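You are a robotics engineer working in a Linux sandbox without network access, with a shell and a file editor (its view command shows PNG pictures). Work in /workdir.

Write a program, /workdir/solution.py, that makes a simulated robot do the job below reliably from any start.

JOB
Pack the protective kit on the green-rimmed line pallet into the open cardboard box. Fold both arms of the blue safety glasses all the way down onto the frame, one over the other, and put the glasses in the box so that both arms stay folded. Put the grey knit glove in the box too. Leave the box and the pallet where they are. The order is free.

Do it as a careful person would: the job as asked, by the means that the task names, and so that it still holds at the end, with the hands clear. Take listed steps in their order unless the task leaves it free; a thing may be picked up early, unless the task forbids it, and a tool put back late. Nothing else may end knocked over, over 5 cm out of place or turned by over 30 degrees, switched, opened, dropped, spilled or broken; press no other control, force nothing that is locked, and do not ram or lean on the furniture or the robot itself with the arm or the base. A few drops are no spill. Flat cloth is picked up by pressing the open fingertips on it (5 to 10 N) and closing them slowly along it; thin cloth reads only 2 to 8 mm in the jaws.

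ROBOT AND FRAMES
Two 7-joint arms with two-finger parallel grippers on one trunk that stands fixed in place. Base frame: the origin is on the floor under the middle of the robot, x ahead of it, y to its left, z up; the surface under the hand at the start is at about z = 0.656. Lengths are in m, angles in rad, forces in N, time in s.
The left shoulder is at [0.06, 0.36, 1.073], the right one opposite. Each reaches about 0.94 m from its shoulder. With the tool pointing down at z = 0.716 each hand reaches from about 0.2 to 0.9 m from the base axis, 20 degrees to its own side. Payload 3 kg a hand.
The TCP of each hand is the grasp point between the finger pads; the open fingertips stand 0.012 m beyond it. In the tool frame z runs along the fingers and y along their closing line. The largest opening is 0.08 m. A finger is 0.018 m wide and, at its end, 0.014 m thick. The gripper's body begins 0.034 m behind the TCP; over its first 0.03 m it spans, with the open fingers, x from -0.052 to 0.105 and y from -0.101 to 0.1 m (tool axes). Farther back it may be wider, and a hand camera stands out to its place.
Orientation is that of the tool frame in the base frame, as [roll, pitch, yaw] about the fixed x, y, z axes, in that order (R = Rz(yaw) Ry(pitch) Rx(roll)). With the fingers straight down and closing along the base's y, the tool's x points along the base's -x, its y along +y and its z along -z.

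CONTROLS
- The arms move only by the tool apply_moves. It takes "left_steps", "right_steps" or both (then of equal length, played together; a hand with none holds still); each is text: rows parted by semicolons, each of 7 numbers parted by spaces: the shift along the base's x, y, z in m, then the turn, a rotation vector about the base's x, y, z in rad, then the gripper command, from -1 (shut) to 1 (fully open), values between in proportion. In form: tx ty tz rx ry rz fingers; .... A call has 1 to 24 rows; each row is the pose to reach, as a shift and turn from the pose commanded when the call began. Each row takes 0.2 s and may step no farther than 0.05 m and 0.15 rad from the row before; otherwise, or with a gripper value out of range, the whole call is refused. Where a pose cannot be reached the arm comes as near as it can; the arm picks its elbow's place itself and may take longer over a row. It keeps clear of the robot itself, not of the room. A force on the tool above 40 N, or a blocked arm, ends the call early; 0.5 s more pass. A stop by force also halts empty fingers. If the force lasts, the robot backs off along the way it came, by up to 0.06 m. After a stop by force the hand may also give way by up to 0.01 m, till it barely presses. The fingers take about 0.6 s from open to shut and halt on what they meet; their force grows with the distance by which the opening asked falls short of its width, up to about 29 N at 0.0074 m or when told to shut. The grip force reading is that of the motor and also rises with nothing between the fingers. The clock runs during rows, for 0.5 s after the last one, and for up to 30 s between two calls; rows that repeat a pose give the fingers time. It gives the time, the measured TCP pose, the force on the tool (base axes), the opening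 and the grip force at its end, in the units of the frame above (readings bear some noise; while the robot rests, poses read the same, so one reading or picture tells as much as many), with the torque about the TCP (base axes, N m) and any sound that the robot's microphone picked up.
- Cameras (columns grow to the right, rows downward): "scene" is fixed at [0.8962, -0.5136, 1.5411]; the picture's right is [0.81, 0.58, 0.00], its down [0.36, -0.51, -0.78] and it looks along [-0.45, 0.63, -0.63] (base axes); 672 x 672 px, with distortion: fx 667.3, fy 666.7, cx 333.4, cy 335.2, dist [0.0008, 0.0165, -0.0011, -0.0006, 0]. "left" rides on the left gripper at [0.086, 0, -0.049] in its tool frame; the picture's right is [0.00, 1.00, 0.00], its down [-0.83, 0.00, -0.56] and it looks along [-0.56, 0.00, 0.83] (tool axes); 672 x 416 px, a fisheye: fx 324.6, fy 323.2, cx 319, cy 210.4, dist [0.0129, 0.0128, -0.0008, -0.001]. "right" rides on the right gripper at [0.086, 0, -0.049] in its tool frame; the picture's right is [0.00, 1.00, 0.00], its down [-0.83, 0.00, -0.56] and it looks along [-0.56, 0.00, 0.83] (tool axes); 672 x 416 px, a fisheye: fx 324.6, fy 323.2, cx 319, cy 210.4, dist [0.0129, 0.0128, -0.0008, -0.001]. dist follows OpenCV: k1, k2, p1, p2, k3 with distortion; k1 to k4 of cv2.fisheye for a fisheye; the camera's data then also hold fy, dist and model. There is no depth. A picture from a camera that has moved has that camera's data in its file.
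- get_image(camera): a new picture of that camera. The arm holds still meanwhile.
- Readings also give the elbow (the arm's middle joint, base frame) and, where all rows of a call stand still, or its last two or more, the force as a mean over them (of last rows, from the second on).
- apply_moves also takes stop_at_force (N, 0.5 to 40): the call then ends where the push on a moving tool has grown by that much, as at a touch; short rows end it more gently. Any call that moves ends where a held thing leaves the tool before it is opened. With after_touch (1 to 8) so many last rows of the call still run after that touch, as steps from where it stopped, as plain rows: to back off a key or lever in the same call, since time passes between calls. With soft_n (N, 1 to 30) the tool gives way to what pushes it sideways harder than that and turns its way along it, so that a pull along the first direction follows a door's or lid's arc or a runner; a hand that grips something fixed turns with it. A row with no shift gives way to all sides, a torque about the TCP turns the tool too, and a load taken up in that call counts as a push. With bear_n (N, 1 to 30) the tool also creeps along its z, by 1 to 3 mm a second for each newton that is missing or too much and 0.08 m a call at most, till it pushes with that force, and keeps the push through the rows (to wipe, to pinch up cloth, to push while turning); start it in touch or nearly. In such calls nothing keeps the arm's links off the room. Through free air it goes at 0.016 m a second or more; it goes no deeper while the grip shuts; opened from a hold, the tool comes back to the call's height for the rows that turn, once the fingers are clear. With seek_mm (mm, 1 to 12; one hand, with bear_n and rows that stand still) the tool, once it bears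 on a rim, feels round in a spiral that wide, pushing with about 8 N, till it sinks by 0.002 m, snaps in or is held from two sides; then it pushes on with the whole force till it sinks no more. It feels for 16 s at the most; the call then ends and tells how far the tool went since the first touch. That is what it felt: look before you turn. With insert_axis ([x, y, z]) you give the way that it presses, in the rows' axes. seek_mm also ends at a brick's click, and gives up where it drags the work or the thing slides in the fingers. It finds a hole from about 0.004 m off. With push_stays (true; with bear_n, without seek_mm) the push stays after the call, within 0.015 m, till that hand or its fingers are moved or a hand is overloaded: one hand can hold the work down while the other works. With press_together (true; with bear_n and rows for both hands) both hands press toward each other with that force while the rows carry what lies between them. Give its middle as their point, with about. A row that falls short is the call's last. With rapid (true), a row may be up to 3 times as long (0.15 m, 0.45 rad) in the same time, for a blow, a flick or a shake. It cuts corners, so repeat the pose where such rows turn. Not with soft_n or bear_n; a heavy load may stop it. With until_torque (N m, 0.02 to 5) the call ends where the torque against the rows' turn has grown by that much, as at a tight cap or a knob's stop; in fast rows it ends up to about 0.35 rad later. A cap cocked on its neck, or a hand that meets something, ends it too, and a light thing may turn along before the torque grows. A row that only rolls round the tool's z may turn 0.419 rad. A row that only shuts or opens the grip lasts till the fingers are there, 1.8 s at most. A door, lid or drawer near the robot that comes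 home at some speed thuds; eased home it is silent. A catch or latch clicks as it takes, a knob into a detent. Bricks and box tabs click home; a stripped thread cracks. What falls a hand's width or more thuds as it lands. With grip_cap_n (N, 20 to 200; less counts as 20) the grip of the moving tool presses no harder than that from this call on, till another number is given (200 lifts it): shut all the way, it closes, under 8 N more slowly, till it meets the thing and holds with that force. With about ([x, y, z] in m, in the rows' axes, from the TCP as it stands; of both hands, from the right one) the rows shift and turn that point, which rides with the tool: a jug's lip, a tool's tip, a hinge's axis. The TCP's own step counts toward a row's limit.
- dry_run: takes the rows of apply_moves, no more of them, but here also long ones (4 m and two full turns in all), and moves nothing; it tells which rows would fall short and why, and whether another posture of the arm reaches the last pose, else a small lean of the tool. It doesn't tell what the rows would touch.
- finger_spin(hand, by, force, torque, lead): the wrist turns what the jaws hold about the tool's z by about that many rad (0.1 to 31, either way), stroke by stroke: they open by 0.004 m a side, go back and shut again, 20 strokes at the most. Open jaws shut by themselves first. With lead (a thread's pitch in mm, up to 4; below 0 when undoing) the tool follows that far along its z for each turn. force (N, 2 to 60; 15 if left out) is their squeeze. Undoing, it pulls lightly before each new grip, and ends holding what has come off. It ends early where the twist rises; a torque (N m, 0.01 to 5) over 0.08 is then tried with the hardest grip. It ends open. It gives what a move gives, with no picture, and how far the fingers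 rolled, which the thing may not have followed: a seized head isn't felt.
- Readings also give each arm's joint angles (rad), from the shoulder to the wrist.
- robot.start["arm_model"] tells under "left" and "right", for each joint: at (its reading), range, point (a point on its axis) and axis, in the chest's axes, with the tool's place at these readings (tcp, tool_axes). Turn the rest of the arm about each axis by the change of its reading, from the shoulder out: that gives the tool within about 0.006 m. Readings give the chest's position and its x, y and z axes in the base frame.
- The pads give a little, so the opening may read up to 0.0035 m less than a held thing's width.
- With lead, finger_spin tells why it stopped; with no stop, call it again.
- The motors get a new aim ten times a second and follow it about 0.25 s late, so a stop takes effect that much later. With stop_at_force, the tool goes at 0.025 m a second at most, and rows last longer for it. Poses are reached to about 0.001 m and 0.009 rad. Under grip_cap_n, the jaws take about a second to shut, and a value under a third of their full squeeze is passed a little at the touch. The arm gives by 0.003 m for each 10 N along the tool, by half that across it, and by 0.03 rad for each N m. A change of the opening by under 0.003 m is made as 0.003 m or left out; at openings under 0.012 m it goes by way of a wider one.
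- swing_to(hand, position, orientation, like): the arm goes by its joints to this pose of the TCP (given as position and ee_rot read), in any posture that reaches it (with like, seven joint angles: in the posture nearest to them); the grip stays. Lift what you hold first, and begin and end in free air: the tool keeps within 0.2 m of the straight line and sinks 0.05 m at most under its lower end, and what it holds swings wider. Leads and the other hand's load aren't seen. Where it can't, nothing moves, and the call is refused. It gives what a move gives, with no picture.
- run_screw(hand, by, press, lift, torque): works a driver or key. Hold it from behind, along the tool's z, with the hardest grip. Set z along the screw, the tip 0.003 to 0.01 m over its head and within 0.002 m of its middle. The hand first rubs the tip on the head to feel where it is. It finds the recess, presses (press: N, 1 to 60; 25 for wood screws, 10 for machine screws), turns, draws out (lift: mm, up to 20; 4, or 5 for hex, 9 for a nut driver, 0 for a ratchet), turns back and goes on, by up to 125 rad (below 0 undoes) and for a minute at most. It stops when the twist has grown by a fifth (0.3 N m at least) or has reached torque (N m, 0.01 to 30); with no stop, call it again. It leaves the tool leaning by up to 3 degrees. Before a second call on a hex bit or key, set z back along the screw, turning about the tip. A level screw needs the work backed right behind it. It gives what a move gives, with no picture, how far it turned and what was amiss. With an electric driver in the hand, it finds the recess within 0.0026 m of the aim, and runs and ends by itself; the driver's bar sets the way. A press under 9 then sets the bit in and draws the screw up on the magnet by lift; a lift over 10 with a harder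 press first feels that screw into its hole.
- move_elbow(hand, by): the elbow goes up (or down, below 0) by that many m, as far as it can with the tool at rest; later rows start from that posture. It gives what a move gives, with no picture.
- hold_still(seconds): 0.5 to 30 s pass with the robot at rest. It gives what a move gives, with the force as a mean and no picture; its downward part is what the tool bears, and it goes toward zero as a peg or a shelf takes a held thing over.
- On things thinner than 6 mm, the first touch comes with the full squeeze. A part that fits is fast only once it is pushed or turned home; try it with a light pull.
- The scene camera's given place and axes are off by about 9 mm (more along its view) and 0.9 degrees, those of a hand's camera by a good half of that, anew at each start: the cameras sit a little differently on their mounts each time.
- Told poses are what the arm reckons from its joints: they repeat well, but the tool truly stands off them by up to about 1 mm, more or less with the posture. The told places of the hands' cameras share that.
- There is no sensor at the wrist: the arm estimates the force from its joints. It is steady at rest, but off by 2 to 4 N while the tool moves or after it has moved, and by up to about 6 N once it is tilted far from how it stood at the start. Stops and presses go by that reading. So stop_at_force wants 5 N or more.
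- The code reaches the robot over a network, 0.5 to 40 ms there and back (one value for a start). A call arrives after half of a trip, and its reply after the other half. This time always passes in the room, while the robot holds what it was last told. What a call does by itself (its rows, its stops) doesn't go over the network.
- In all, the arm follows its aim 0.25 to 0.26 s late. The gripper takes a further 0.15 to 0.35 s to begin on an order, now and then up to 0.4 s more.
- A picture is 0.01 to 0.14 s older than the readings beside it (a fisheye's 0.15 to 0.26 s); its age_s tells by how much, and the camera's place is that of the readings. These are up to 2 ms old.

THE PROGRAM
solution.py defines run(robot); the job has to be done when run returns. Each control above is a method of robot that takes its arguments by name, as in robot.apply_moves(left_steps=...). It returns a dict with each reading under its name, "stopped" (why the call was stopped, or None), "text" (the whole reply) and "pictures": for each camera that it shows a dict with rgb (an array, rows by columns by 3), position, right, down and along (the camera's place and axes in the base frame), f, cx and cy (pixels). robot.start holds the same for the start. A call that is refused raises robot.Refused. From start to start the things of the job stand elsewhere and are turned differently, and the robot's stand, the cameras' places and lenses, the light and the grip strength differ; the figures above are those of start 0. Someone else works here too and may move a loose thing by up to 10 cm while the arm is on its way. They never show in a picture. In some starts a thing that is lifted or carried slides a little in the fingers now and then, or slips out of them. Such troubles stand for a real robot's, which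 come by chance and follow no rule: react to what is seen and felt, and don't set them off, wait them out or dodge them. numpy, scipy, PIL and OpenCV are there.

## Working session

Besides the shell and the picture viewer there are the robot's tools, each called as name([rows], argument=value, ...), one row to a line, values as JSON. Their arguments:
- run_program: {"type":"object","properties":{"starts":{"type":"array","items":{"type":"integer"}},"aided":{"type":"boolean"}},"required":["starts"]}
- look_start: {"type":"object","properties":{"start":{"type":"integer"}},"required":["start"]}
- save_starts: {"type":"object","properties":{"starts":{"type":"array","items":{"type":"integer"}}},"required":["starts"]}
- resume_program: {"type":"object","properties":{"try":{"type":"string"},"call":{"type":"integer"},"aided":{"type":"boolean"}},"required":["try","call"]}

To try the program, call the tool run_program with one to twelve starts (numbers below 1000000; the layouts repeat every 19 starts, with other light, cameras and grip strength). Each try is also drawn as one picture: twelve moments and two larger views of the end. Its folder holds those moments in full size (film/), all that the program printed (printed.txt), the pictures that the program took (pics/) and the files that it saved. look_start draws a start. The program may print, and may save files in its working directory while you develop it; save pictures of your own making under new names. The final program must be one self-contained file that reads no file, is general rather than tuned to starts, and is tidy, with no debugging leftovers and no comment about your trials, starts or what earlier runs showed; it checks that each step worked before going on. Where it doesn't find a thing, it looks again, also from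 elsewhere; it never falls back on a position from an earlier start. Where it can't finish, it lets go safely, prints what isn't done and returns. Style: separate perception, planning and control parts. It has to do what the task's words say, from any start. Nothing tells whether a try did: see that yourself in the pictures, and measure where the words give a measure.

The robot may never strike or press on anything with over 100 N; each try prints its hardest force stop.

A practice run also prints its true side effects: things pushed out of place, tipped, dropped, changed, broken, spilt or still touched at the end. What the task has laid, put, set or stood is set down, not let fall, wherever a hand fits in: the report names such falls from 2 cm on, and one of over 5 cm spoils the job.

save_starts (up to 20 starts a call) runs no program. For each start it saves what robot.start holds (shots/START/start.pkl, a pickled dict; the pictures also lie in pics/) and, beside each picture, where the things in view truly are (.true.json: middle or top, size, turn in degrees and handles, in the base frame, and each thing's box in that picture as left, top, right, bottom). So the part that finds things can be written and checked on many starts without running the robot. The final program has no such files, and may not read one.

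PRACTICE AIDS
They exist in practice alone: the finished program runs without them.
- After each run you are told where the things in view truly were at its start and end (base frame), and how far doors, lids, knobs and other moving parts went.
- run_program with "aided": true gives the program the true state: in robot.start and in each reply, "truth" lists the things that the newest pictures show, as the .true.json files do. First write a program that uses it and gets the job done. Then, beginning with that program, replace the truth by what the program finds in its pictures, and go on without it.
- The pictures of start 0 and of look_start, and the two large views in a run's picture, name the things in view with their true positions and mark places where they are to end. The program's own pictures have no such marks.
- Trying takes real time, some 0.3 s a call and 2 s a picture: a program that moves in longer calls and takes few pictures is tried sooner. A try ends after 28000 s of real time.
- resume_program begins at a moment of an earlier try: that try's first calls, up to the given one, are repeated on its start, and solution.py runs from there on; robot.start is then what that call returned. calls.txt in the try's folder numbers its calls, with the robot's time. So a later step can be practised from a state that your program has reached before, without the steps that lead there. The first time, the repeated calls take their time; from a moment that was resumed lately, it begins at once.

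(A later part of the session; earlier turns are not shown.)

```bash
cd /workdir && cat dev/p2a_view.py dev/p2b_find.py
```

```text
# ======================================================================================
# Perception: cameras, colour masks, and model fits for the box, glasses, glove and pallet
# ======================================================================================

class Camera:
    """What is learned about one camera: its colour balance and the error of its mount."""

    def __init__(self, picture):
        self.mount = np.zeros(6)    # shift, then turn, in the camera's own axes
        self.gains = self._white_balance(np.asarray(picture["rgb"], float).reshape(-1, 3))

    @staticmethod
    def _white_balance(colours):
        """Channel gains that make the light, nearly colourless parts of a picture grey."""
        colours = colours[(colours.max(axis=1) < 250) & (colours.min(axis=1) > 0.7 * colours.max(axis=1))]
        light = np.log(colours[colours.sum(axis=1) >= np.percentile(colours.sum(axis=1), 80)] + 1)
        return np.exp(-np.median(light - light.mean(axis=1, keepdims=True), axis=0))


class View:
    """One picture, colour-balanced, with the place and lens of its camera."""

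    def __init__(self, camera, picture, opening=FULL_OPENING):
        self.camera, self.opening = camera, opening
        self.rgb = (np.asarray(picture["rgb"]) * camera.gains).astype(np.float32)
        self.hue, self.saturation, self.value = cv2.split(cv2.cvtColor(self.rgb / 255, cv2.COLOR_RGB2HSV))
        self.told_position = np.array(picture["position"], float)
        self.told_axes = Rotation.from_matrix(
            np.column_stack([picture["right"], picture["down"], picture["along"]])).as_matrix()
        self.matrix = np.array([[picture["f"], 0, picture["cx"]], [0, picture["fy"], picture["cy"]], [0, 0, 1.0]])
        self.dist = np.array(picture["dist"], float)
        self.fisheye = picture["model"] == "fisheye"

    @cached_property
    def blue_hue(self):
        """For each pixel, the hue of the purest blue near it, which blurred edges do not sway."""
        weight = (self.saturation * self.value) ** 4 * ((self.hue > 195) & (self.hue < 265)) + 1e-12
        return cv2.GaussianBlur(weight * self.hue, (0, 0), 2) / cv2.GaussianBlur(weight, (0, 0), 2)

    def pose(self, mount=None):
        mount = self.camera.mount if mount is None else mount
        return self.told_position + self.told_axes @ mount[:3], self.told_axes @ turn(mount[3:])

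    def remounted(self, mounts):
        """This view as it would be if its camera had the mount given for it in `mounts`."""
        view = copy(self)
        view.camera = copy(self.camera)
        view.camera.mount = mounts.get(self.camera, self.camera.mount)
        return view

    @property
    def eye(self):
        return self.pose()[0]

    def project(self, points):
        eye, axes = self.pose()
        x, y, z = np.moveaxis((np.asarray(points) - eye) @ axes, -1, 0)
        k = self.dist
        if self.fisheye:
            radius = np.hypot(x, y) + 1e-12
            angle = np.minimum(np.arctan2(radius, z), 1.6)
            scale = angle * np.polyval([k[3], k[2], k[1], k[0], 1], angle ** 2) / radius
            x, y = x * scale, y * scale
        else:
            x, y = np.clip(x / np.maximum(z, 1e-3), -2, 2), np.clip(y / np.maximum(z, 1e-3), -2, 2)
            square = x * x + y * y
            scale = np.polyval([k[4], k[1], k[0], 1], square)
            x, y = (x * scale + 2 * k[2] * x * y + k[3] * (square + 2 * x * x),
                    y * scale + 2 * k[3] * x * y + k[2] * (square + 2 * y * y))
        return np.stack([x, y], axis=-1) * self.matrix.diagonal()[:2] + self.matrix[:2, 2]

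    def bearings(self, pixels):
        """Unit rays through these pixels, in the camera's own axes."""
        pixels = np.ascontiguousarray(pixels, float).reshape(-1, 1, 2)
        if not len(pixels):
            return np.zeros((0, 3))
        undistort = cv2.fisheye.undistortPoints if self.fisheye else cv2.undistortPoints
        flat = undistort(pixels, self.matrix, self.dist).reshape(-1, 2)
        return unit(np.column_stack([flat, np.ones(len(flat))]))

    def rays(self, pixels):
        return self.bearings(pixels) @ self.pose()[1].T

    def on_plane(self, pixels, height):
        """Where the pixels' rays meet a level plane; far away for those that never do."""
        rays = self.rays(pixels)
        return self.eye + rays * ((height - self.eye[2]) / np.minimum(rays[:, 2], -1e-3))[:, None]

    def usable(self, pixels):
        """Whether the pixels lie in the picture, and not on the hand that carries the camera."""
        x, y = np.moveaxis(pixels, -1, 0)
        rows, columns = self.rgb.shape[:2]
        inside = (x > 3) & (x < columns - 4) & (y > 3) & (y < rows - 4)
        if not self.fisheye:
            return inside
        x, y = (x - self.matrix[0, 2]) / self.matrix[0, 0], (y - self.matrix[1, 2]) / self.matrix[1, 1]
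        return inside & clear_of_hand(x, y, self.opening)

    def sample(self, image, points):
        """The image's values where the points show."""
        x, y = np.moveaxis(np.rint(self.project(points)).astype(int), -1, 0)
        return image[np.clip(y, 0, image.shape[0] - 1), np.clip(x, 0, image.shape[1] - 1)]

    def sees(self, points, box=None):
        seen = self.usable(self.project(points))
        return seen if box is None else seen & ~box.hides(self.eye, points)


def clear_of_hand(x, y, opening):
    """Whether a hand camera has a free view at these angles to the right and down."""
    gap = np.arctan(opening / 2 / 0.1) - 0.08
    on_finger = (y > 0.19) & (np.abs(x) > gap) & (np.abs(x) < gap + 0.30 + 0.9 * (y - 0.19))
    return (np.hypot(x, y) < 1.02) & (y < 0.50) & ~on_finger


def colour_mask(view, hues, saturation, chroma):
    return ((view.hue > hues[0]) & (view.hue < hues[1]) & (view.saturation > saturation)
            & (view.saturation * view.value > chroma))


def closed(mask, size=3):
    return cv2.morphologyEx(mask.astype(np.uint8), cv2.MORPH_CLOSE, np.ones((size, size), np.uint8)) > 0


def edge_of(mask):
    return mask & (cv2.erode(mask.astype(np.uint8), cv2.getStructuringElement(cv2.MORPH_CROSS, (3, 3))) == 0)


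def pixels_of(mask):
    return np.argwhere(mask)[:, ::-1].astype(float)


def thinned(rows, count):
    """At most `count` of the rows, spread over all of them."""
    return rows[np.random.default_rng(0).permutation(len(rows))[:count]]


def frame_mask(view):
    """The deep blue of the glasses, followed into the shade from where it is bright."""
    chroma_nearby = cv2.dilate(view.saturation * view.value, np.ones((7, 7), np.uint8))
    faint = closed(colour_mask(view, (227, 258), 0.42, np.clip(0.4 * chroma_nearby, 0.04, 0.11)) & (view.blue_hue > 229))
    _, patches = cv2.connectedComponents(cv2.dilate(faint.astype(np.uint8), np.ones((5, 5), np.uint8)))
    return faint & np.isin(patches, patches[colour_mask(view, (227, 258), 0.45, 0.11)])


def cuff_mask(view):
    """The lighter blue of the glove's hem."""
    return colour_mask(view, (205, 240), 0.38, 0.06) & (view.blue_hue < 229)


def cardboard_mask(view):
    """Brown with enough yellow in it to tell it from the conveyor's pale rail."""
    brown = colour_mask(view, (15, 55), 0.17, 0.05) & (view.saturation * view.hue > 7.5)
    return closed(cv2.medianBlur(brown.astype(np.uint8), 3), 5)


def ray_offsets(eye, rays, starts, ends, radius):
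    """The angle by which each ray misses the nearest of some straight rods; negative within one."""
    start, span = starts - eye, ends - starts
    start_along, span_along = rays @ start.T, rays @ span.T
    product_across = (start * span).sum(axis=1) - start_along * span_along
    span_across = (span * span).sum(axis=1) - span_along ** 2
    share = np.clip(-product_across / (span_across + 1e-12), 0, 1)
    square = (start * start).sum(axis=1) - start_along ** 2 + 2 * share * product_across + share ** 2 * span_across
    across = np.sqrt(np.maximum(square, 1e-12))
    return ((across - radius) / np.hypot(across, start_along + share * span_along)).min(axis=1)


def softened(residuals, scale):
    """Residuals whose squares grow only slowly beyond `scale`, so that strays count little."""
    return np.sign(residuals) * scale * np.sqrt(np.log1p((residuals / scale) ** 2))


def within_reach(points):
    return (points[..., 0] > 0.18) & (np.hypot(points[..., 0], points[..., 1]) < 1.15)


def densest_spot(points, radius):
    """The middle of the largest cluster of points, or None if there are hardly any."""
    points = thinned(points[within_reach(points)], 1500)
    if len(points) < 8:
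        return None
    members = max(cKDTree(points).query_ball_point(points, radius), key=len)
    return points[members].mean(axis=0) if len(members) >= 8 else None


def spot_colour(views, mask_of, height, radius):
    """Roughly where most of a colour lies on a level plane."""
    return densest_spot(np.vstack([v.on_plane(pixels_of(mask_of(v)), height) for v in views]), radius)


# ---- the box ----

def box_outline(view, near):
    """Pixels on the outline of the patches of cardboard that lie around the place `near`."""
    count, labels, stats, middles = cv2.connectedComponentsWithStats(cardboard_mask(view).astype(np.uint8))
    off = np.linalg.norm(view.on_plane(middles, near[2]) - near, axis=1)
    patches = [i for i in range(1, count) if stats[i, cv2.CC_STAT_AREA] > 1200 and off[i] < 0.4]
    contours, _ = cv2.findContours(np.isin(labels, patches).astype(np.uint8), cv2.RETR_EXTERNAL,
                                   cv2.CHAIN_APPROX_NONE)
    pixels = np.vstack([c[:, 0] for c in contours] + [np.zeros((0, 2), int)])
    sharp = cv2.dilate(view.saturation * view.value, np.ones((5, 5), np.uint8)) > 0.10      # not a fade into shade
    return pixels[view.usable(pixels) & sharp[pixels[:, 1], pixels[:, 0]]][::4]


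def silhouette_gaps(box, eye, rays):
    """How far each ray passes outside the box's silhouette, measured level with the rim."""
    def level(directions):
        return directions[:, :2] * ((box.rim - eye[2]) / np.minimum(directions[:, 2], -1e-3))[:, None]
    corners = level(box.hull() - eye)
    corners = corners[cv2.convexHull(corners.astype(np.float32), returnPoints=False)[:, 0]]
    edges = unit(np.roll(corners, -1, axis=0) - corners)
    outward = np.column_stack([edges[:, 1], -edges[:, 0]])
    return (level(rays) @ outward.T - (corners * outward).sum(axis=1)).max(axis=1)


def outline_gaps(view, box):
    """How far the points of the cardboard's outline lie outside the box's silhouette; NaN if too little shows."""
    outline = box_outline(view, box.origin + Z * 0.6 * BOX_HEIGHT)
    if len(outline) < 60 or view.eye[2] < box.rim + 0.05:
        return np.array([np.nan])
    return silhouette_gaps(box, view.eye, view.rays(outline))


def box_match(view, box):
    """The share of the cardboard's outline that lies on the box's silhouette."""
    return np.mean(np.abs(outline_gaps(view, box)) < 0.008)


def fit_box(views, near, table, tolerance):
    """The box standing on `table` whose silhouette best fits the views, or None."""
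    above = np.array([near[0], near[1], table + 0.6 * BOX_HEIGHT])
    sights = [(v.eye, v.rays(box_outline(v, above))) for v in views if v.eye[2] > table + BOX_HEIGHT + 0.05]
    sights = [(eye, rays) for eye, rays in sights if len(rays) > 30]
    if not sights:
        return None

    def as_box(x):
        return Box(np.array([x[0], x[1], table]), x[2])

    def gaps(x):
        return np.concatenate([silhouette_gaps(as_box(x), eye, rays) for eye, rays in sights])

    fits = []
    for yaw in np.arange(6) * np.pi / 6:
        x = np.array([near[0], near[1], yaw])
        for scale in (0.05, 0.015, tolerance):
            fit = least_squares(lambda x: softened(gaps(x), scale), x, x_scale=[0.01, 0.01, 0.05], max_nfev=20)
            x = fit.x
        fits.append(fit)
    x = min(fits, key=lambda fit: fit.cost).x
    return as_box(x) if np.mean(np.abs(gaps(x)) < 2 * tolerance) > 0.4 else None


def box_has_moved(view, box):
    """Whether cardboard shows outside the box's silhouette, and a box elsewhere fits clearly better."""
    if np.mean(outline_gaps(view, box) > 0.015) < 0.15:
        return False
    other = fit_box([view], box.origin, box.origin[2], 0.004)
    return other is not None and box_match(view, other) > box_match(view, box) + 0.25


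# ---- the glasses ----

MOUNT_SPREAD = np.array([0.004, 0.004, 0.008, 0.008, 0.008, 0.008])
EDGE_BLUR = 0.0017          # the angle by which a colour mask overgrows a thing's edge on a dark ground
RESTING_WAYS = [turn(X * angle) for angle in (0, np.pi / 2, -np.pi / 2, np.pi)]


def frame_bearings(view, near, count=300):
    """Bearings of the outline of the deep blue, where its rays pass close to the place `near`."""
    pixels = pixels_of(edge_of(frame_mask(view)))
    pixels = pixels[view.usable(pixels)]
    passing = np.linalg.norm(np.cross(view.rays(pixels), near - view.eye), axis=1)
    landing = np.linalg.norm(view.on_plane(pixels, near[2]) - near, axis=1)
    return thinned(view.bearings(pixels[(passing < 0.19) & (landing < 0.3)]), count)


def rod_offsets(glasses, eye, rays, slack=0.0):
    """The angle by which each ray passes outside the outline of the blue parts, grown by `slack`."""
    rods = glasses.rods()
    starts, ends = np.vstack([rod[:-1] for rod in rods]), np.vstack([rod[1:] for rod in rods])
    return ray_offsets(eye, rays, starts, ends, ROD_RADIUS + slack) - EDGE_BLUR


def rod_distance(view, glasses):
    return np.linalg.norm(np.vstack(glasses.rods()) - view.eye, axis=1).mean()


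def fit_glasses(views, guess, support, support_spread=0.001, calibrate=(), scales=(0.015, 0.005, 0.0015)):
    """Refine the pose and folds of glasses that rest at the height `support`.

    Also fits how much thinner the blue looks on its ground, and the mounts of the cameras in `calibrate`.
    Returns the glasses and those mounts.
    """
    sights = [(view, frame_bearings(view, guess.middle), rod_distance(view, guess)) for view in views]
    sights = [sight for sight in sights if len(sight[1]) > 20]

    def unpack(x):
        mounts = {camera: x[9 + 6 * i:15 + 6 * i] for i, camera in enumerate(calibrate)}
        return Glasses(guess.origin + x[:3], turn(x[3:6]) @ guess.axes, x[6:8]), mounts

    def residuals(x, scale):
        glasses, mounts = unpack(x)
        lying = np.r_[(glasses.lowest - support) / support_spread, np.cross(glasses.axes[2], guess.nearest_way) / 0.02]
        parts = [softened(lying, 3.0), x[:3] / 0.05, (x[6:8] - guess.folds) / 1.0, x[8:9] / 0.004]
        parts += [mount / MOUNT_SPREAD for mount in mounts.values()]
        for view, bearings, distance in sights:
            eye, axes = view.pose(mounts.get(view.camera))
            offsets = distance * (rod_offsets(glasses, eye, bearings @ axes.T) + x[8])
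            parts.append(softened(offsets, scale) * 5000 / np.sqrt(len(offsets)))
        return np.concatenate(parts)

    x = np.concatenate([np.zeros(6), np.clip(guess.folds, 0, FOLD_STOP), [EDGE_BLUR]] + [c.mount for c in calibrate])
    low, high = np.full(len(x), -np.inf), np.full(len(x), np.inf)
    low[6:9], high[6:9] = (-0.04, -0.04, -0.001), (FOLD_STOP + 0.04, FOLD_STOP + 0.04, 0.005)
    size = np.r_[[0.005] * 3, [0.05] * 5, 0.002, np.tile(MOUNT_SPREAD, len(calibrate))]
    for scale in scales:
        x = least_squares(residuals, x, bounds=(low, high), x_scale=size, args=(scale,), max_nfev=25, ftol=1e-4).x
    return unpack(x)


def glasses_match(view, glasses, box, slack=0.002):
    """From 0 to 1: how well the blue in the view and the modelled rods cover each other.

    None if the view shows too little of the place to tell.
    """
    points = np.vstack([resample(rod, 0.004) for rod in glasses.rods()])
    points = points[view.sees(points, box)]
    if len(points) < 25:
        return None
    rays = frame_bearings(view, glasses.middle) @ view.pose()[1].T
    if len(rays) < 10:
        return 0.0
    explained = np.mean(rod_offsets(glasses, view.eye, rays, slack) < 0)
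    to_blue = cv2.distanceTransform((~frame_mask(view)).astype(np.uint8), cv2.DIST_L2, 3)
    pixel = np.linalg.norm(points - view.eye, axis=1) / view.matrix[0, 0]
    return min(explained, np.mean(view.sample(to_blue, points) * pixel <= slack))


def worst_match(views, glasses, box, slack=0.002):
    matches = [glasses_match(view, glasses, box, slack) for view in views]
    return min((m for m in matches if m is not None), default=0.0)


def glasses_have_moved(view, glasses, box):
    match = glasses_match(view, glasses, box, 0.005)
    return match is not None and match < 0.8


def guess_glasses(view, near, support, count):
    """The likeliest poses of glasses that rest on `support` around the place `near`."""
    rays = frame_bearings(view, near, 80) @ view.pose()[1].T
    if len(rays) < 20:
        return []
    sight, guesses = rays.mean(axis=0), []
    for way, folds in product(RESTING_WAYS, product((0, FOLD_STOP / 2, FOLD_STOP), repeat=2)):
        shape = Glasses(np.zeros(3), way, np.array(folds))
        points = np.vstack([resample(rod, 0.01) for rod in shape.rods()])
        scored = []
        for yaw in np.arange(24) * np.pi / 12:
            spin = turn(Z * yaw)
            origin = np.array([*view.eye[:2], support - shape.lowest])
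            for _ in range(3):
                offsets = points @ spin.T + origin - view.eye
                mean = np.average(unit(offsets), axis=0, weights=1 / np.linalg.norm(offsets, axis=1))
                origin = origin + offsets[:, 2].mean() * (sight / sight[2] - mean / mean[2])
            apart = np.sqrt(np.maximum(2 - 2 * rays @ unit(points @ spin.T + origin - view.eye).T, 0))
            scored.append((apart.min(axis=0).mean() + apart.min(axis=1).mean(),
                           Glasses(origin, spin @ way, shape.folds)))
        guesses += sorted(scored, key=lambda pair: pair[0])[:2]
    return [glasses for _, glasses in sorted(guesses, key=lambda pair: pair[0])[:count]]


def search_glasses(views, near, support, box, calibrate=()):
    """Find the glasses around `near`, however they lie. Returns them, the fitted mounts and their match."""
    best = None, {}, 0.0
    for guess in [guess for view in views[-2:] for guess in guess_glasses(view, near, support, 6)]:
        glasses, mounts = fit_glasses(views, guess, support, calibrate=calibrate)
        match = worst_match([view.remounted(mounts) for view in views], glasses, box)
        if match > best[2] + 0.01:
            best = glasses, mounts, match
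        if match > 0.97 and len(views) > 1:
            break
    return best


# ---- the glove ----

def glove_probes():
    """Points just inside the glove's outline and points just outside it, in its own frame."""
    grid = np.array(list(product(np.arange(-0.014, 0.195, 0.003), np.arange(-0.068, 0.097, 0.003))))
    outline = (GLOVE_OUTLINE * 1000).astype(np.float32)
    depth = np.array([cv2.pointPolygonTest(outline, tuple(p * 1000), True) for p in grid])
    beyond_hem = grid[:, 0] > 0.009
    return grid[(depth > 0.5) & (depth < 8) & beyond_hem], grid[(depth < -0.5) & (depth > -8) & beyond_hem]


GLOVE_INSIDE, GLOVE_OUTSIDE = glove_probes()


def find_hems(view, height):
    """Patches of the hem's blue that have the hem's length, as (middle, direction) on a plane."""
    count, labels = cv2.connectedComponents(closed(cuff_mask(view), 5).astype(np.uint8))
    hems = []
    for label in np.flatnonzero(np.bincount(labels.ravel(), minlength=count) >= 15)[1:]:
        points = view.on_plane(pixels_of(labels == label), height)
        middle = points.mean(axis=0)
        along = np.linalg.svd(points - middle, full_matrices=False)[2][0]
        if within_reach(middle) and 0.035 < np.ptp(points @ along) < 0.085:
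            hems.append((middle, along))
    return hems


class GloveProbe:
    """Tells how well the glove's outline fits a view, at poses (x, y, yaw) near that of `glove`."""

    def __init__(self, view, glove, box):
        self.view, self.glove = view, glove
        self.pose = np.array([*glove.origin[:2], glove.yaw])
        self.inside, self.outside = (flat[view.sees(self.spread(self.pose, flat), box)]
                                     for flat in (GLOVE_INSIDE, GLOVE_OUTSIDE))
        self.share_seen = min(len(self.inside) / len(GLOVE_INSIDE), len(self.outside) / len(GLOVE_OUTSIDE))
        logs = np.log(cv2.GaussianBlur(view.rgb, (0, 0), 0.8) + 4)
        palm = np.array(list(product((0.02, 0.04, 0.06, 0.08), (-0.012, 0, 0.012))))
        difference = logs - np.median(view.sample(logs, self.spread(self.pose, palm)), axis=0)
        brightness = difference.mean(axis=2)
        tint = np.linalg.norm(difference - brightness[..., None], axis=2)
        self.likeness = np.exp(-(brightness / 0.8) ** 2 - (tint / 0.07) ** 2)

    def spread(self, pose, flat):
        flat = np.column_stack([flat[:, 0], flat[:, 1] * self.glove.thumb, np.zeros(len(flat))])
        return flat @ turn(Z * pose[2]).T + [pose[0], pose[1], self.glove.hem[2]]

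    def contrast(self, pose):
        """How much more like the palm's colour it is just inside the outline than just outside."""
        inside, outside = (self.view.sample(self.likeness, self.spread(pose, flat)).mean()
                           for flat in (self.inside, self.outside))
        return inside - outside


def fit_glove(view, guess, box, spread):
    """Lay the glove's outline on the view, about within `spread` of `guess`. Returns it and its contrast."""
    probe = GloveProbe(view, guess, box)
    if probe.share_seen < 0.4:
        return None, 0.0

    def merit(pose):
        return probe.contrast(pose) - 0.02 * (np.linalg.norm(pose[:2] - guess.origin[:2]) / spread) ** 2

    pose = probe.pose
    for size in (spread, 0.004, 0.004, 0.002, 0.001):
        pose = max((pose + size * np.array(step) * [1, 1, 15] for step in product((-1, 0, 1), repeat=3)), key=merit)
    return Glove(np.array([*pose[:2], guess.origin[2]]), turn(Z * pose[2]), guess.thumb), probe.contrast(pose)


def glove_has_moved(view, glove, box):
    """Whether the glove's outline no longer fits the view, or fits it better somewhere else."""
    probe = GloveProbe(view, glove, box)
    if probe.share_seen < 0.2:
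        return False
    shifts = np.array(list(product(np.linspace(-0.032, 0.032, 17), repeat=2)))
    contrasts = np.array([probe.contrast(probe.pose + [*shift, 0.0]) for shift in shifts])
    here = contrasts[np.linalg.norm(shifts, axis=1) < 0.009].max()
    return here < max(0.2, contrasts.max() - 0.03)


def find_glove(view, table, box, expected=None):
    """The glove lying flat on the pallet or on the box's floor, or None.

    It is looked for at each patch of the hem's colour and, failing that, where it is `expected`.
    """
    fits = [(None, 0.2)]
    for support, in_box in ((table, False), (box.floor, True)):
        for hem, along in find_hems(view, support + GLOVE_HEM[2]):
            if box.contains(hem) == in_box and not box.hides(view.eye, hem):
                for side, thumb in product((-1, 1), repeat=2):
                    axes = turn(Z * (azimuth(along) + side * np.pi / 2))
                    fits.append(fit_glove(view, Glove(hem - axes @ GLOVE_HEM, axes, thumb), box, 0.004))
    if expected is not None:
        glove, contrast = fit_glove(view, expected, box, 0.01)
        fits.append((glove, contrast - 0.15))
    return max(fits, key=lambda fit: fit[1])[0]


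# ---- the pallet ----

def clutter_mask(view):
    """Whatever stands out from the pallet's dark top: its rim, the rollers, small parts."""
    around = cv2.medianBlur(np.clip(view.value * 255, 0, 255).astype(np.uint8), 31) / 255
    light = (view.value > 1.5 * around + 0.07) | (view.value > 0.6) | colour_mask(view, (135, 180), 0.35, 0.08)
    _, labels, stats, _ = cv2.connectedComponentsWithStats(closed(light).astype(np.uint8))
    longest = stats[:, [cv2.CC_STAT_WIDTH, cv2.CC_STAT_HEIGHT]].max(axis=1)
    return light & (longest[labels] > 10)


class BareTop:
    """A map of the pallet's top around a place: how far each spot is from the rim or any thing."""
    CELL, CELLS = 0.003, 360

    def __init__(self, views, around, table, box):
        self.corner = np.array([around[0], around[1], table]) - (X + Y) * self.CELL * self.CELLS / 2
        cells = self.corner + self.CELL * np.moveaxis(np.indices((self.CELLS, self.CELLS, 1)), 0, -1)[:, :, 0]
        seen, taken = np.zeros((2, self.CELLS, self.CELLS), bool)
        for view in views:
            screens = cv2.dilate((frame_mask(view) | cardboard_mask(view)).astype(np.uint8), np.ones((7, 7), np.uint8))
            shown = view.sees(cells, box) & (view.sample(screens, cells) == 0)
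            shown &= np.linalg.norm(cells - view.eye, axis=-1) < 0.62
            seen |= shown
            taken |= shown & view.sample(clutter_mask(view), cells)
        from_box = rectangle_distance(box.local(cells)[..., :2], BOX_FLAPS)
        room = cv2.distanceTransform((seen & ~taken & (from_box > 0)).astype(np.uint8), cv2.DIST_L2, 5) * self.CELL
        _, regions = cv2.connectedComponents((room > 0.012).astype(np.uint8))
        pallet = np.bincount(regions[(from_box < 0.2) & (regions > 0)], minlength=2)[1:].argmax() + 1
        self.room = room * (regions == pallet)

    def room_at(self, points):
        index = np.clip(np.rint((points - self.corner)[..., :2] / self.CELL).astype(int), 0, self.CELLS - 1)
        return self.room[index[..., 0], index[..., 1]]
```

run_program(starts=[105,106,107,108,109,110,111,112,113,114])

```text
start 105: the program ran to its end; ended at 274 s after 156 calls; force stops 0; side effects: none; picture: runs/030_start105/film.png
truly, at the start (base frame, m): glasses left arm middle [0.52, -0.118, 0.82], turned to 0.0 degrees (shut 0.0, open 88.0); glasses right arm middle [0.517, -0.262, 0.82], turned to 0.0 degrees (shut 0.0, open 88.0); safety glasses middle [0.504, -0.189, 0.74], turned -94.0 degrees; open carton top [0.648, 0.109, 0.726], turned -7.0 degrees; knit glove middle [0.688, -0.203, 0.733]; open cardboard box middle [0.65, 0.106, 0.84], turned -7.0 degrees
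truly, at the end (base frame, m): glasses left arm middle [0.568, 0.068, 0.769], turned to 88.0 degrees (shut 0.0, open 88.0); glasses right arm middle [0.577, 0.092, 0.769], turned to 88.0 degrees (shut 0.0, open 88.0); safety glasses middle [0.585, 0.07, 0.746], turned 52.0 degrees; open carton top [0.648, 0.109, 0.726], turned -7.0 degrees; knit glove middle [0.711, 0.088, 0.739]; open cardboard box middle [0.65, 0.106, 0.84], turned -7.0 degrees; second core drill carriage lock middle [0.554, 0.808, 1.094], turned to 0.0 degrees (shut 0.0, open 180.0)
truly, parts that move: glasses left arm turns from 0 (shut) to 88 (open) degrees: 0 at the start, 0 to 88 on the way, 88 at the end; glasses right arm turns from 0 (shut) to 88 (open) degrees: 0 at the start, 0 to 88 on the way, 88 at the end; second core drill carriage lock turns from 0 (shut) to 180 (open) degrees: 0 at the start, 0 to 0 on the way, 0 at the end; first pallet turntable turns from 0 (shut) to 360 (open) degrees: 0 at the start, 0 to 0 on the way, -0 at the end; conveyor roller turns from 0 (shut) to 360 (open) degrees: 0 at the start, -0.1 to 0 on the way, -0.1 at the end; conveyor roller turns from 0 (shut) to 360 (open) degrees: 0 at the start, -0.1 to 0 on the way, -0.1 at the end; conveyor roller turns from 0 (shut) to 360 (open) degrees: 0 at the start, -0.1 to 0 on the way, -0.1 at the end; conveyor roller turns from 0 (shut) to 360 (open) degrees: 0 at the start, 0 to 0 on the way, 0 at the end
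The glasses are folded and packed, and so is the glove.

start 106: the program ran to its end; ended at 227 s after 122 calls; force stops 0; side effects: none; picture: runs/030_start106/film.png
truly, at the start (base frame, m): glasses left arm middle [0.282, -0.023, 0.82], turned to 0.0 degrees (shut 0.0, open 88.0); glasses right arm middle [0.426, -0.025, 0.82], turned to 0.0 degrees (shut 0.0, open 88.0); safety glasses middle [0.353, -0.039, 0.74], turned -4.0 degrees; open carton top [0.561, 0.163, 0.726], turned -178.0 degrees; knit glove middle [0.688, -0.153, 0.733]; open cardboard box middle [0.559, 0.166, 0.84], turned -178.0 degrees
truly, at the end (base frame, m): glasses left arm middle [0.497, 0.121, 0.769], turned to 88.0 degrees (shut 0.0, open 88.0); glasses right arm middle [0.481, 0.101, 0.769], turned to 88.0 degrees (shut 0.0, open 88.0); safety glasses middle [0.48, 0.124, 0.746], turned -147.0 degrees; open carton top [0.561, 0.163, 0.726], turned -178.0 degrees; knit glove middle [0.628, 0.162, 0.739]; open cardboard box middle [0.559, 0.166, 0.84], turned -178.0 degrees
truly, parts that move: glasses left arm turns from 0 (shut) to 88 (open) degrees: 0 at the start, 0 to 88 on the way, 88 at the end; glasses right arm turns from 0 (shut) to 88 (open) degrees: 0 at the start, 0 to 88 on the way, 88 at the end; first pallet turntable turns from 0 (shut) to 360 (open) degrees: 0 at the start, 0 to 0 on the way, -0 at the end; conveyor roller turns from 0 (shut) to 360 (open) degrees: 0 at the start, 0 to 0 on the way, 0 at the end; conveyor roller turns from 0 (shut) to 360 (open) degrees: 0 at the start, 0 to 0 on the way, 0 at the end; conveyor roller turns from 0 (shut) to 360 (open) degrees: 0 at the start, 0 to 0 on the way, 0 at the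 end; conveyor roller turns from 0 (shut) to 360 (open) degrees: 0 at the start, 0 to 0 on the way, 0 at the end; second core drill carriage lock turns from 0 (shut) to 180 (open) degrees: 0 at the start, 0 to 0 on the way, 0 at the end
The glasses are folded and packed, and so is the glove.

start 107: the program ran to its end; ended at 263 s after 146 calls; force stops 0; side effects: none; picture: runs/030_start107/film.png
truly, at the start (base frame, m): glasses left arm middle [0.425, 0.04, 0.82], turned to 0.0 degrees (shut 0.0, open 88.0); glasses right arm middle [0.552, -0.028, 0.82], turned to 0.0 degrees (shut 0.0, open 88.0); safety glasses middle [0.481, -0.007, 0.74], turned -31.0 degrees; open carton top [0.557, 0.245, 0.726], turned -178.0 degrees; knit glove middle [0.688, -0.103, 0.733]; open cardboard box middle [0.555, 0.248, 0.84], turned -178.0 degrees
truly, at the end (base frame, m): glasses left arm middle [0.496, 0.219, 0.769], turned to 88.0 degrees (shut 0.0, open 88.0); glasses right arm middle [0.479, 0.198, 0.769], turned to 88.0 degrees (shut 0.0, open 88.0); safety glasses middle [0.479, 0.221, 0.746], turned -146.0 degrees; open carton top [0.557, 0.245, 0.726], turned -177.0 degrees; knit glove middle [0.621, 0.238, 0.739]; open cardboard box middle [0.555, 0.248, 0.84], turned -177.0 degrees
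truly, parts that move: glasses left arm turns from 0 (shut) to 88 (open) degrees: 0 at the start, 0 to 88 on the way, 88 at the end; glasses right arm turns from 0 (shut) to 88 (open) degrees: 0 at the start, 0 to 88 on the way, 88 at the end; first pallet turntable turns from 0 (shut) to 360 (open) degrees: 0 at the start, 0 to 0 on the way, 0 at the end; conveyor roller turns from 0 (shut) to 360 (open) degrees: 0 at the start, 0 to 0 on the way, 0 at the end; conveyor roller turns from 0 (shut) to 360 (open) degrees: 0 at the start, 0 to 0 on the way, 0 at the end; conveyor roller turns from 0 (shut) to 360 (open) degrees: 0 at the start, 0 to 0 on the way, 0 at the end; conveyor roller turns from 0 (shut) to 360 (open) degrees: 0 at the start, 0 to 0 on the way, 0 at the end; conveyor roller turns from 0 (shut) to 360 (open) degrees: 0 at the start, 0 to 0 on the way, 0 at the end
The glasses are folded and packed, and so is the glove.

start 108: the program ran to its end; ended at 210 s after 121 calls; force stops 0; side effects: none; picture: runs/030_start108/film.png
truly, at the start (base frame, m): glasses left arm middle [0.459, -0.26, 0.82], turned to 0.0 degrees (shut 0.0, open 88.0); glasses right arm middle [0.507, -0.124, 0.82], turned to 0.0 degrees (shut 0.0, open 88.0); safety glasses middle [0.497, -0.198, 0.74], turned 67.0 degrees; open carton top [0.663, 0.19, 0.726], turned -155.0 degrees; knit glove middle [0.688, -0.153, 0.733]; open cardboard box middle [0.66, 0.192, 0.84], turned -155.0 degrees
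truly, at the end (base frame, m): glasses left arm middle [0.736, 0.242, 0.769], turned to 88.0 degrees (shut 0.0, open 88.0); glasses right arm middle [0.73, 0.268, 0.769], turned to 88.0 degrees (shut 0.0, open 88.0); safety glasses middle [0.748, 0.254, 0.746], turned 86.0 degrees; open carton top [0.663, 0.19, 0.726], turned -155.0 degrees; knit glove middle [0.641, 0.155, 0.739]; open cardboard box middle [0.66, 0.192, 0.84], turned -155.0 degrees
truly, parts that move: glasses left arm turns from 0 (shut) to 88 (open) degrees: 0 at the start, 0 to 88 on the way, 88 at the end; glasses right arm turns from 0 (shut) to 88 (open) degrees: 0 at the start, 0 to 88 on the way, 88 at the end; first pallet turntable turns from 0 (shut) to 360 (open) degrees: 0 at the start, 0 to 0 on the way, 0 at the end; conveyor roller turns from 0 (shut) to 360 (open) degrees: 0 at the start, 0 to 0 on the way, 0 at the end; conveyor roller turns from 0 (shut) to 360 (open) degrees: 0 at the start, 0 to 0 on the way, 0 at the end; conveyor roller turns from 0 (shut) to 360 (open) degrees: 0 at the start, 0 to 0 on the way, 0 at the end; conveyor roller turns from 0 (shut) to 360 (open) degrees: 0 at the start, 0 to 0 on the way, 0 at the end; conveyor roller turns from 0 (shut) to 360 (open) degrees: 0 at the start, 0 to 0 on the way, 0 at the end
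The glasses are folded and packed, and so is the glove.

start 109: the program ran to its end; ended at 219 s after 120 calls; force stops 0; side effects: none; picture: runs/030_start109/film.png
truly, at the start (base frame, m): glasses left arm middle [0.567, -0.255, 0.82], turned to 0.0 degrees (shut 0.0, open 88.0); glasses right arm middle [0.424, -0.269, 0.82], turned to 0.0 degrees (shut 0.0, open 88.0); safety glasses middle [0.495, -0.247, 0.74], turned -177.0 degrees; open carton top [0.482, 0.121, 0.726], turned -168.0 degrees; knit glove middle [0.688, -0.203, 0.733]; open cardboard box middle [0.479, 0.123, 0.84], turned -168.0 degrees
truly, at the end (base frame, m): glasses left arm middle [0.417, 0.1, 0.769], turned to 88.0 degrees (shut 0.0, open 88.0); glasses right arm middle [0.394, 0.086, 0.769], turned to 88.0 degrees (shut 0.0, open 88.0); safety glasses middle [0.402, 0.108, 0.746], turned -166.0 degrees; open carton top [0.482, 0.121, 0.726], turned -168.0 degrees; knit glove middle [0.565, 0.136, 0.739]; open cardboard box middle [0.479, 0.123, 0.84], turned -168.0 degrees
truly, parts that move: glasses left arm turns from 0 (shut) to 88 (open) degrees: 0 at the start, 0 to 88 on the way, 88 at the end; glasses right arm turns from 0 (shut) to 88 (open) degrees: 0 at the start, 0 to 88 on the way, 88 at the end; conveyor roller turns from 0 (shut) to 360 (open) degrees: 0 at the start, 0 to 0.1 on the way, 0.1 at the end; first pallet turntable turns from 0 (shut) to 360 (open) degrees: 0 at the start, 0 to 0 on the way, 0 at the end; conveyor roller turns from 0 (shut) to 360 (open) degrees: 0 at the start, 0 to 0.1 on the way, 0.1 at the end; conveyor roller turns from 0 (shut) to 360 (open) degrees: 0 at the start, 0 to 0.1 on the way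, 0.1 at the end; conveyor roller turns from 0 (shut) to 360 (open) degrees: 0 at the start, 0 to 0 on the way, 0 at the end; conveyor roller turns from 0 (shut) to 360 (open) degrees: 0 at the start, 0 to 0.1 on the way, 0.1 at the end
The glasses are folded and packed, and so is the glove.

start 110: the program ran to its end; ended at 217 s after 122 calls; force stops 0; side effects: none; picture: runs/030_start110/film.png
truly, at the start (base frame, m): glasses left arm middle [0.428, -0.044, 0.82], turned to 0.0 degrees (shut 0.0, open 88.0); glasses right arm middle [0.359, 0.081, 0.82], turned to 0.0 degrees (shut 0.0, open 88.0); safety glasses middle [0.407, 0.025, 0.74], turned 116.0 degrees; open carton top [0.724, 0.112, 0.726], turned -163.0 degrees; knit glove middle [0.738, -0.203, 0.733]; open cardboard box middle [0.721, 0.114, 0.84], turned -163.0 degrees
truly, at the end (base frame, m): glasses left arm middle [0.803, 0.153, 0.769], turned to 88.0 degrees (shut 0.0, open 88.0); glasses right arm middle [0.8, 0.179, 0.769], turned to 88.0 degrees (shut 0.0, open 88.0); safety glasses middle [0.816, 0.163, 0.746], turned 78.0 degrees; open carton top [0.724, 0.112, 0.726], turned -163.0 degrees; knit glove middle [0.698, 0.08, 0.739]; open cardboard box middle [0.721, 0.114, 0.84], turned -163.0 degrees; second core drill carriage lock middle [0.604, 0.808, 1.094], turned to 0.0 degrees (shut 0.0, open 180.0)
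truly, parts that move: glasses left arm turns from 0 (shut) to 88 (open) degrees: 0 at the start, 0 to 88 on the way, 88 at the end; glasses right arm turns from 0 (shut) to 88 (open) degrees: 0 at the start, 0 to 88 on the way, 88 at the end; second core drill carriage lock turns from 0 (shut) to 180 (open) degrees: 0 at the start, 0 to 0 on the way, 0 at the end; first pallet turntable turns from 0 (shut) to 360 (open) degrees: 0 at the start, 0 to 0 on the way, 0 at the end; conveyor roller turns from 0 (shut) to 360 (open) degrees: 0 at the start, 0 to 0.1 on the way, 0.1 at the end; conveyor roller turns from 0 (shut) to 360 (open) degrees: 0 at the start, 0 to 0.1 on the way, 0.1 at the end; conveyor roller turns from 0 (shut) to 360 (open) degrees: 0 at the start, 0 to 0.6 on the way, 0.6 at the end; conveyor roller turns from 0 (shut) to 360 (open) degrees: 0 at the start, 0 to 0 on the way, 0 at the end
The glasses are folded and packed, and so is the glove.

start 111: the program ran to its end; ended at 238 s after 123 calls; force stops 0; side effects: none; picture: runs/030_start111/film.png
truly, at the start (base frame, m): glasses left arm middle [0.382, -0.093, 0.82], turned to 0.0 degrees (shut 0.0, open 88.0); glasses right arm middle [0.521, -0.054, 0.82], turned to 0.0 degrees (shut 0.0, open 88.0); safety glasses middle [0.455, -0.088, 0.74], turned 13.0 degrees; open carton top [0.507, 0.285, 0.726], turned -1.0 degrees; knit glove middle [0.688, -0.103, 0.733]; open cardboard box middle [0.509, 0.282, 0.84], turned -1.0 degrees
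truly, at the end (base frame, m): glasses left arm middle [0.438, 0.25, 0.769], turned to 88.0 degrees (shut 0.0, open 88.0); glasses right arm middle [0.433, 0.224, 0.769], turned to 88.0 degrees (shut 0.0, open 88.0); safety glasses middle [0.422, 0.245, 0.746], turned -120.0 degrees; open carton top [0.507, 0.285, 0.726], turned -1.0 degrees; knit glove middle [0.548, 0.273, 0.739]; open cardboard box middle [0.509, 0.282, 0.84], turned -1.0 degrees
truly, parts that move: glasses left arm turns from 0 (shut) to 88 (open) degrees: 0 at the start, 0 to 88 on the way, 88 at the end; glasses right arm turns from 0 (shut) to 88 (open) degrees: 0 at the start, 0 to 88 on the way, 88 at the end; first pallet turntable turns from 0 (shut) to 360 (open) degrees: 0 at the start, 0 to 0 on the way, 0 at the end; conveyor roller turns from 0 (shut) to 360 (open) degrees: 0 at the start, 0 to 0 on the way, 0 at the end; conveyor roller turns from 0 (shut) to 360 (open) degrees: 0 at the start, 0 to 0.1 on the way, 0 at the end; conveyor roller turns from 0 (shut) to 360 (open) degrees: 0 at the start, 0 to 0 on the way, 0 at the end; conveyor roller turns from 0 (shut) to 360 (open) degrees: 0 at the start, 0 to 0 on the way, 0 at the end; conveyor roller turns from 0 (shut) to 360 (open) degrees: 0 at the start, 0 to 0 on the way, 0 at the end
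The glasses are folded and packed, and so is the glove.

start 112: the program ran to its end; ended at 272 s after 148 calls; force stops 0; side effects: none; picture: runs/030_start112/film.png
truly, at the start (base frame, m): glasses left arm middle [0.324, -0.058, 0.82], turned to 0.0 degrees (shut 0.0, open 88.0); glasses right arm middle [0.467, -0.04, 0.82], turned to 0.0 degrees (shut 0.0, open 88.0); safety glasses middle [0.396, -0.064, 0.74], turned 4.0 degrees; open carton top [0.661, 0.185, 0.726], turned -177.0 degrees; knit glove middle [0.688, -0.153, 0.733]; open cardboard box middle [0.659, 0.188, 0.84], turned -177.0 degrees
truly, at the end (base frame, m): glasses left arm middle [0.6, 0.141, 0.769], turned to 88.0 degrees (shut 0.0, open 88.0); glasses right arm middle [0.583, 0.12, 0.769], turned to 88.0 degrees (shut 0.0, open 88.0); safety glasses middle [0.583, 0.143, 0.746], turned -146.0 degrees; open carton top [0.661, 0.185, 0.726], turned -177.0 degrees; knit glove middle [0.724, 0.159, 0.739]; open cardboard box middle [0.659, 0.188, 0.84], turned -177.0 degrees
truly, parts that move: glasses left arm turns from 0 (shut) to 88 (open) degrees: 0 at the start, 0 to 88 on the way, 88 at the end; glasses right arm turns from 0 (shut) to 88 (open) degrees: 0 at the start, 0 to 88 on the way, 88 at the end; first pallet turntable turns from 0 (shut) to 360 (open) degrees: 0 at the start, 0 to 0 on the way, 0 at the end; conveyor roller turns from 0 (shut) to 360 (open) degrees: 0 at the start, -0.1 to 0 on the way, -0.1 at the end; conveyor roller turns from 0 (shut) to 360 (open) degrees: 0 at the start, -0.1 to 0 on the way, -0.1 at the end; conveyor roller turns from 0 (shut) to 360 (open) degrees: 0 at the start, -0.1 to 0 on the way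, -0.1 at the end; conveyor roller turns from 0 (shut) to 360 (open) degrees: 0 at the start, 0 to 0 on the way, 0 at the end; second core drill carriage lock turns from 0 (shut) to 180 (open) degrees: 0 at the start, 0 to 0 on the way, 0 at the end
The glasses are folded and packed, and so is the glove.

start 113: the program ran to its end; ended at 276 s after 152 calls; force stops 0; side effects: none; picture: runs/030_start113/film.png
truly, at the start (base frame, m): glasses left arm middle [0.468, -0.085, 0.82], turned to 0.0 degrees (shut 0.0, open 88.0); glasses right arm middle [0.342, -0.016, 0.82], turned to 0.0 degrees (shut 0.0, open 88.0); safety glasses middle [0.413, -0.038, 0.74], turned 148.0 degrees; open carton top [0.741, 0.155, 0.726], turned 100.0 degrees; knit glove middle [0.688, -0.203, 0.733]; open cardboard box middle [0.743, 0.158, 0.84], turned 100.0 degrees
truly, at the end (base frame, m): glasses left arm middle [0.712, 0.237, 0.769], turned to 88.0 degrees (shut 0.0, open 88.0); glasses right arm middle [0.686, 0.237, 0.769], turned to 88.0 degrees (shut 0.0, open 88.0); safety glasses middle [0.704, 0.252, 0.746], turned 162.0 degrees; open carton top [0.741, 0.155, 0.726], turned 100.0 degrees; knit glove middle [0.726, 0.085, 0.739]; open cardboard box middle [0.743, 0.158, 0.84], turned 100.0 degrees
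truly, parts that move: glasses left arm turns from 0 (shut) to 88 (open) degrees: 0 at the start, 0 to 88 on the way, 88 at the end; glasses right arm turns from 0 (shut) to 88 (open) degrees: 0 at the start, 0 to 88 on the way, 88 at the end; first pallet turntable turns from 0 (shut) to 360 (open) degrees: 0 at the start, 0 to 0.1 on the way, 0.1 at the end; conveyor roller turns from 0 (shut) to 360 (open) degrees: 0 at the start, 0 to 0.3 on the way, 0 at the end; conveyor roller turns from 0 (shut) to 360 (open) degrees: 0 at the start, 0 to 0.3 on the way, 0 at the end; conveyor roller turns from 0 (shut) to 360 (open) degrees: 0 at the start, 0 to 0.3 on the way, 0 at the end; conveyor roller turns from 0 (shut) to 360 (open) degrees: 0 at the start, 0 to 0 on the way, 0 at the end; conveyor roller turns from 0 (shut) to 360 (open) degrees: 0 at the start, 0 to 0.3 on the way, 0 at the end
The glasses are folded and packed, and so is the glove.

start 114: the program ran to its end; ended at 549 s after 355 calls; force stops 0; side effects: glasses on the floor; picture: runs/030_start114/film.png
truly, at the start (base frame, m): glasses left arm middle [0.454, -0.209, 0.82], turned to 0.0 degrees (shut 0.0, open 88.0); glasses right arm middle [0.487, -0.069, 0.82], turned to 0.0 degrees (shut 0.0, open 88.0); safety glasses middle [0.485, -0.143, 0.74], turned 73.0 degrees; open carton top [0.538, 0.222, 0.726], turned 91.0 degrees; knit glove middle [0.688, -0.103, 0.733]; open cardboard box middle [0.541, 0.224, 0.84], turned 91.0 degrees
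truly, at the end (base frame, m): glasses left arm middle [0.582, -0.333, 0.043], turned to 88.0 degrees (shut 0.0, open 88.0); glasses right arm middle [0.602, -0.351, 0.043], turned to 88.0 degrees (shut 0.0, open 88.0); safety glasses middle [0.579, -0.35, 0.02], turned -60.0 degrees; open carton top [0.538, 0.223, 0.726], turned 91.0 degrees; knit glove middle [0.565, 0.22, 0.739]; open cardboard box middle [0.541, 0.225, 0.84], turned 91.0 degrees
truly, parts that move: glasses left arm turns from 0 (shut) to 88 (open) degrees: 0 at the start, 0 to 88 on the way, 88 at the end; glasses right arm turns from 0 (shut) to 88 (open) degrees: 0 at the start, 0 to 88 on the way, 88 at the end; first pallet turntable turns from 0 (shut) to 360 (open) degrees: 0 at the start, 0 to 0.1 on the way, 0.1 at the end; conveyor roller turns from 0 (shut) to 360 (open) degrees: 0 at the start, -0.4 to 0.1 on the way, -0.4 at the end; conveyor roller turns from 0 (shut) to 360 (open) degrees: 0 at the start, 0 to 1.6 on the way, 1.6 at the end; conveyor roller turns from 0 (shut) to 360 (open) degrees: 0 at the start, 0 to 1.6 on the way, 1.6 at the end; conveyor roller turns from 0 (shut) to 360 (open) degrees: 0 at the start, 0 to 1.6 on the way, 1.6 at the end; conveyor roller turns from 0 (shut) to 360 (open) degrees: 0 at the start, -0.4 to 0 on the way, -0.4 at the end
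Looking again: the left hand stopped in row 7 (left hand): the held thing left the tool.
Looking again: the left hand stopped in row 5 (left hand): the held thing left the tool.
Looking again: the left hand stopped in row 12 (left hand): the held thing left the tool.
Not done: the glasses are not seen to be folded; the glasses are not seen in the box.
```

View /workdir/runs/030_start114/film.png

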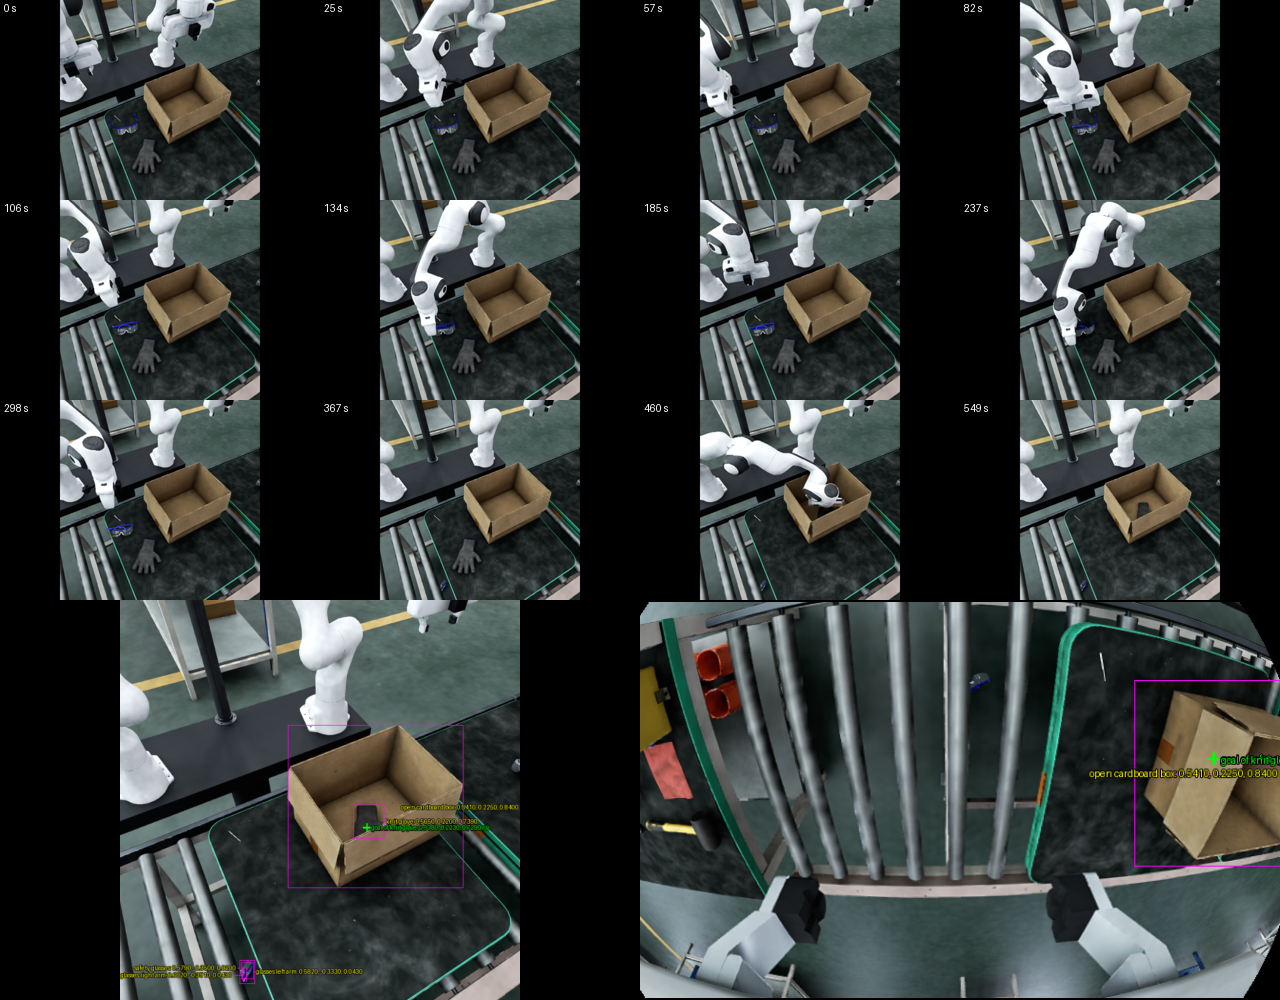

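```bash
cd /workdir/runs/030_start114 && ls && ls pics | grep png | tr '\n' ' ' && cut -c1-150 calls.txt | sed -n 1,6p; wc -l calls.txt; cat printed.txt
```

```text
calls.txt
film
film.png
pics
printed.txt
solution.py
000_left.png 000_right.png 000_scene.png 006_right.png 011_right.png 015_right.png 022_left.png 026_left.png 031_left.png 036_left.png 042_right.png 047_right.png 051_right.png 063_right.png 068_right.png 071_right.png 084_right.png 090_left.png 094_left.png 108_left.png 112_left.png 118_right.png 123_right.png 126_right.png 137_right.png 141_right.png 145_right.png 155_right.png 161_left.png 164_left.png 178_left.png 182_left.png 187_right.png 192_right.png 195_right.png 205_right.png 210_right.png 213_right.png 223_right.png 228_left.png 232_left.png 245_left.png 249_left.png 253_left.png 256_scene.png 260_right.png 263_right.png 267_right.png 271_right.png 276_right.png 279_right.png 283_right.png 287_right.png 291_right.png 295_right.png 299_left.png 302_left.png 305_left.png 310_right.png 315_right.png 318_right.png 325_right.png 336_left.png 339_scene.png 343_right.png 347_right.png 351_right.png 354_right.png 358_right.png 363_right.png 367_right.png 370_right.png 374_right.png 378_right.png 382_right.png 386_right.png 390_left.png 393_left.png 396_left.png 1 3.4 s swing_to
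2 5.4 s swing_to
3 6.2 s apply_moves
4 7.2 s hold_still
5 7.2 s get_image
6 9.6 s swing_to
355 calls.txt
Looking again: the left hand stopped in row 7 (left hand): the held thing left the tool.
Looking again: the left hand stopped in row 5 (left hand): the held thing left the tool.
Looking again: the left hand stopped in row 12 (left hand): the held thing left the tool.
Not done: the glasses are not seen to be folded; the glasses are not seen in the box.
```

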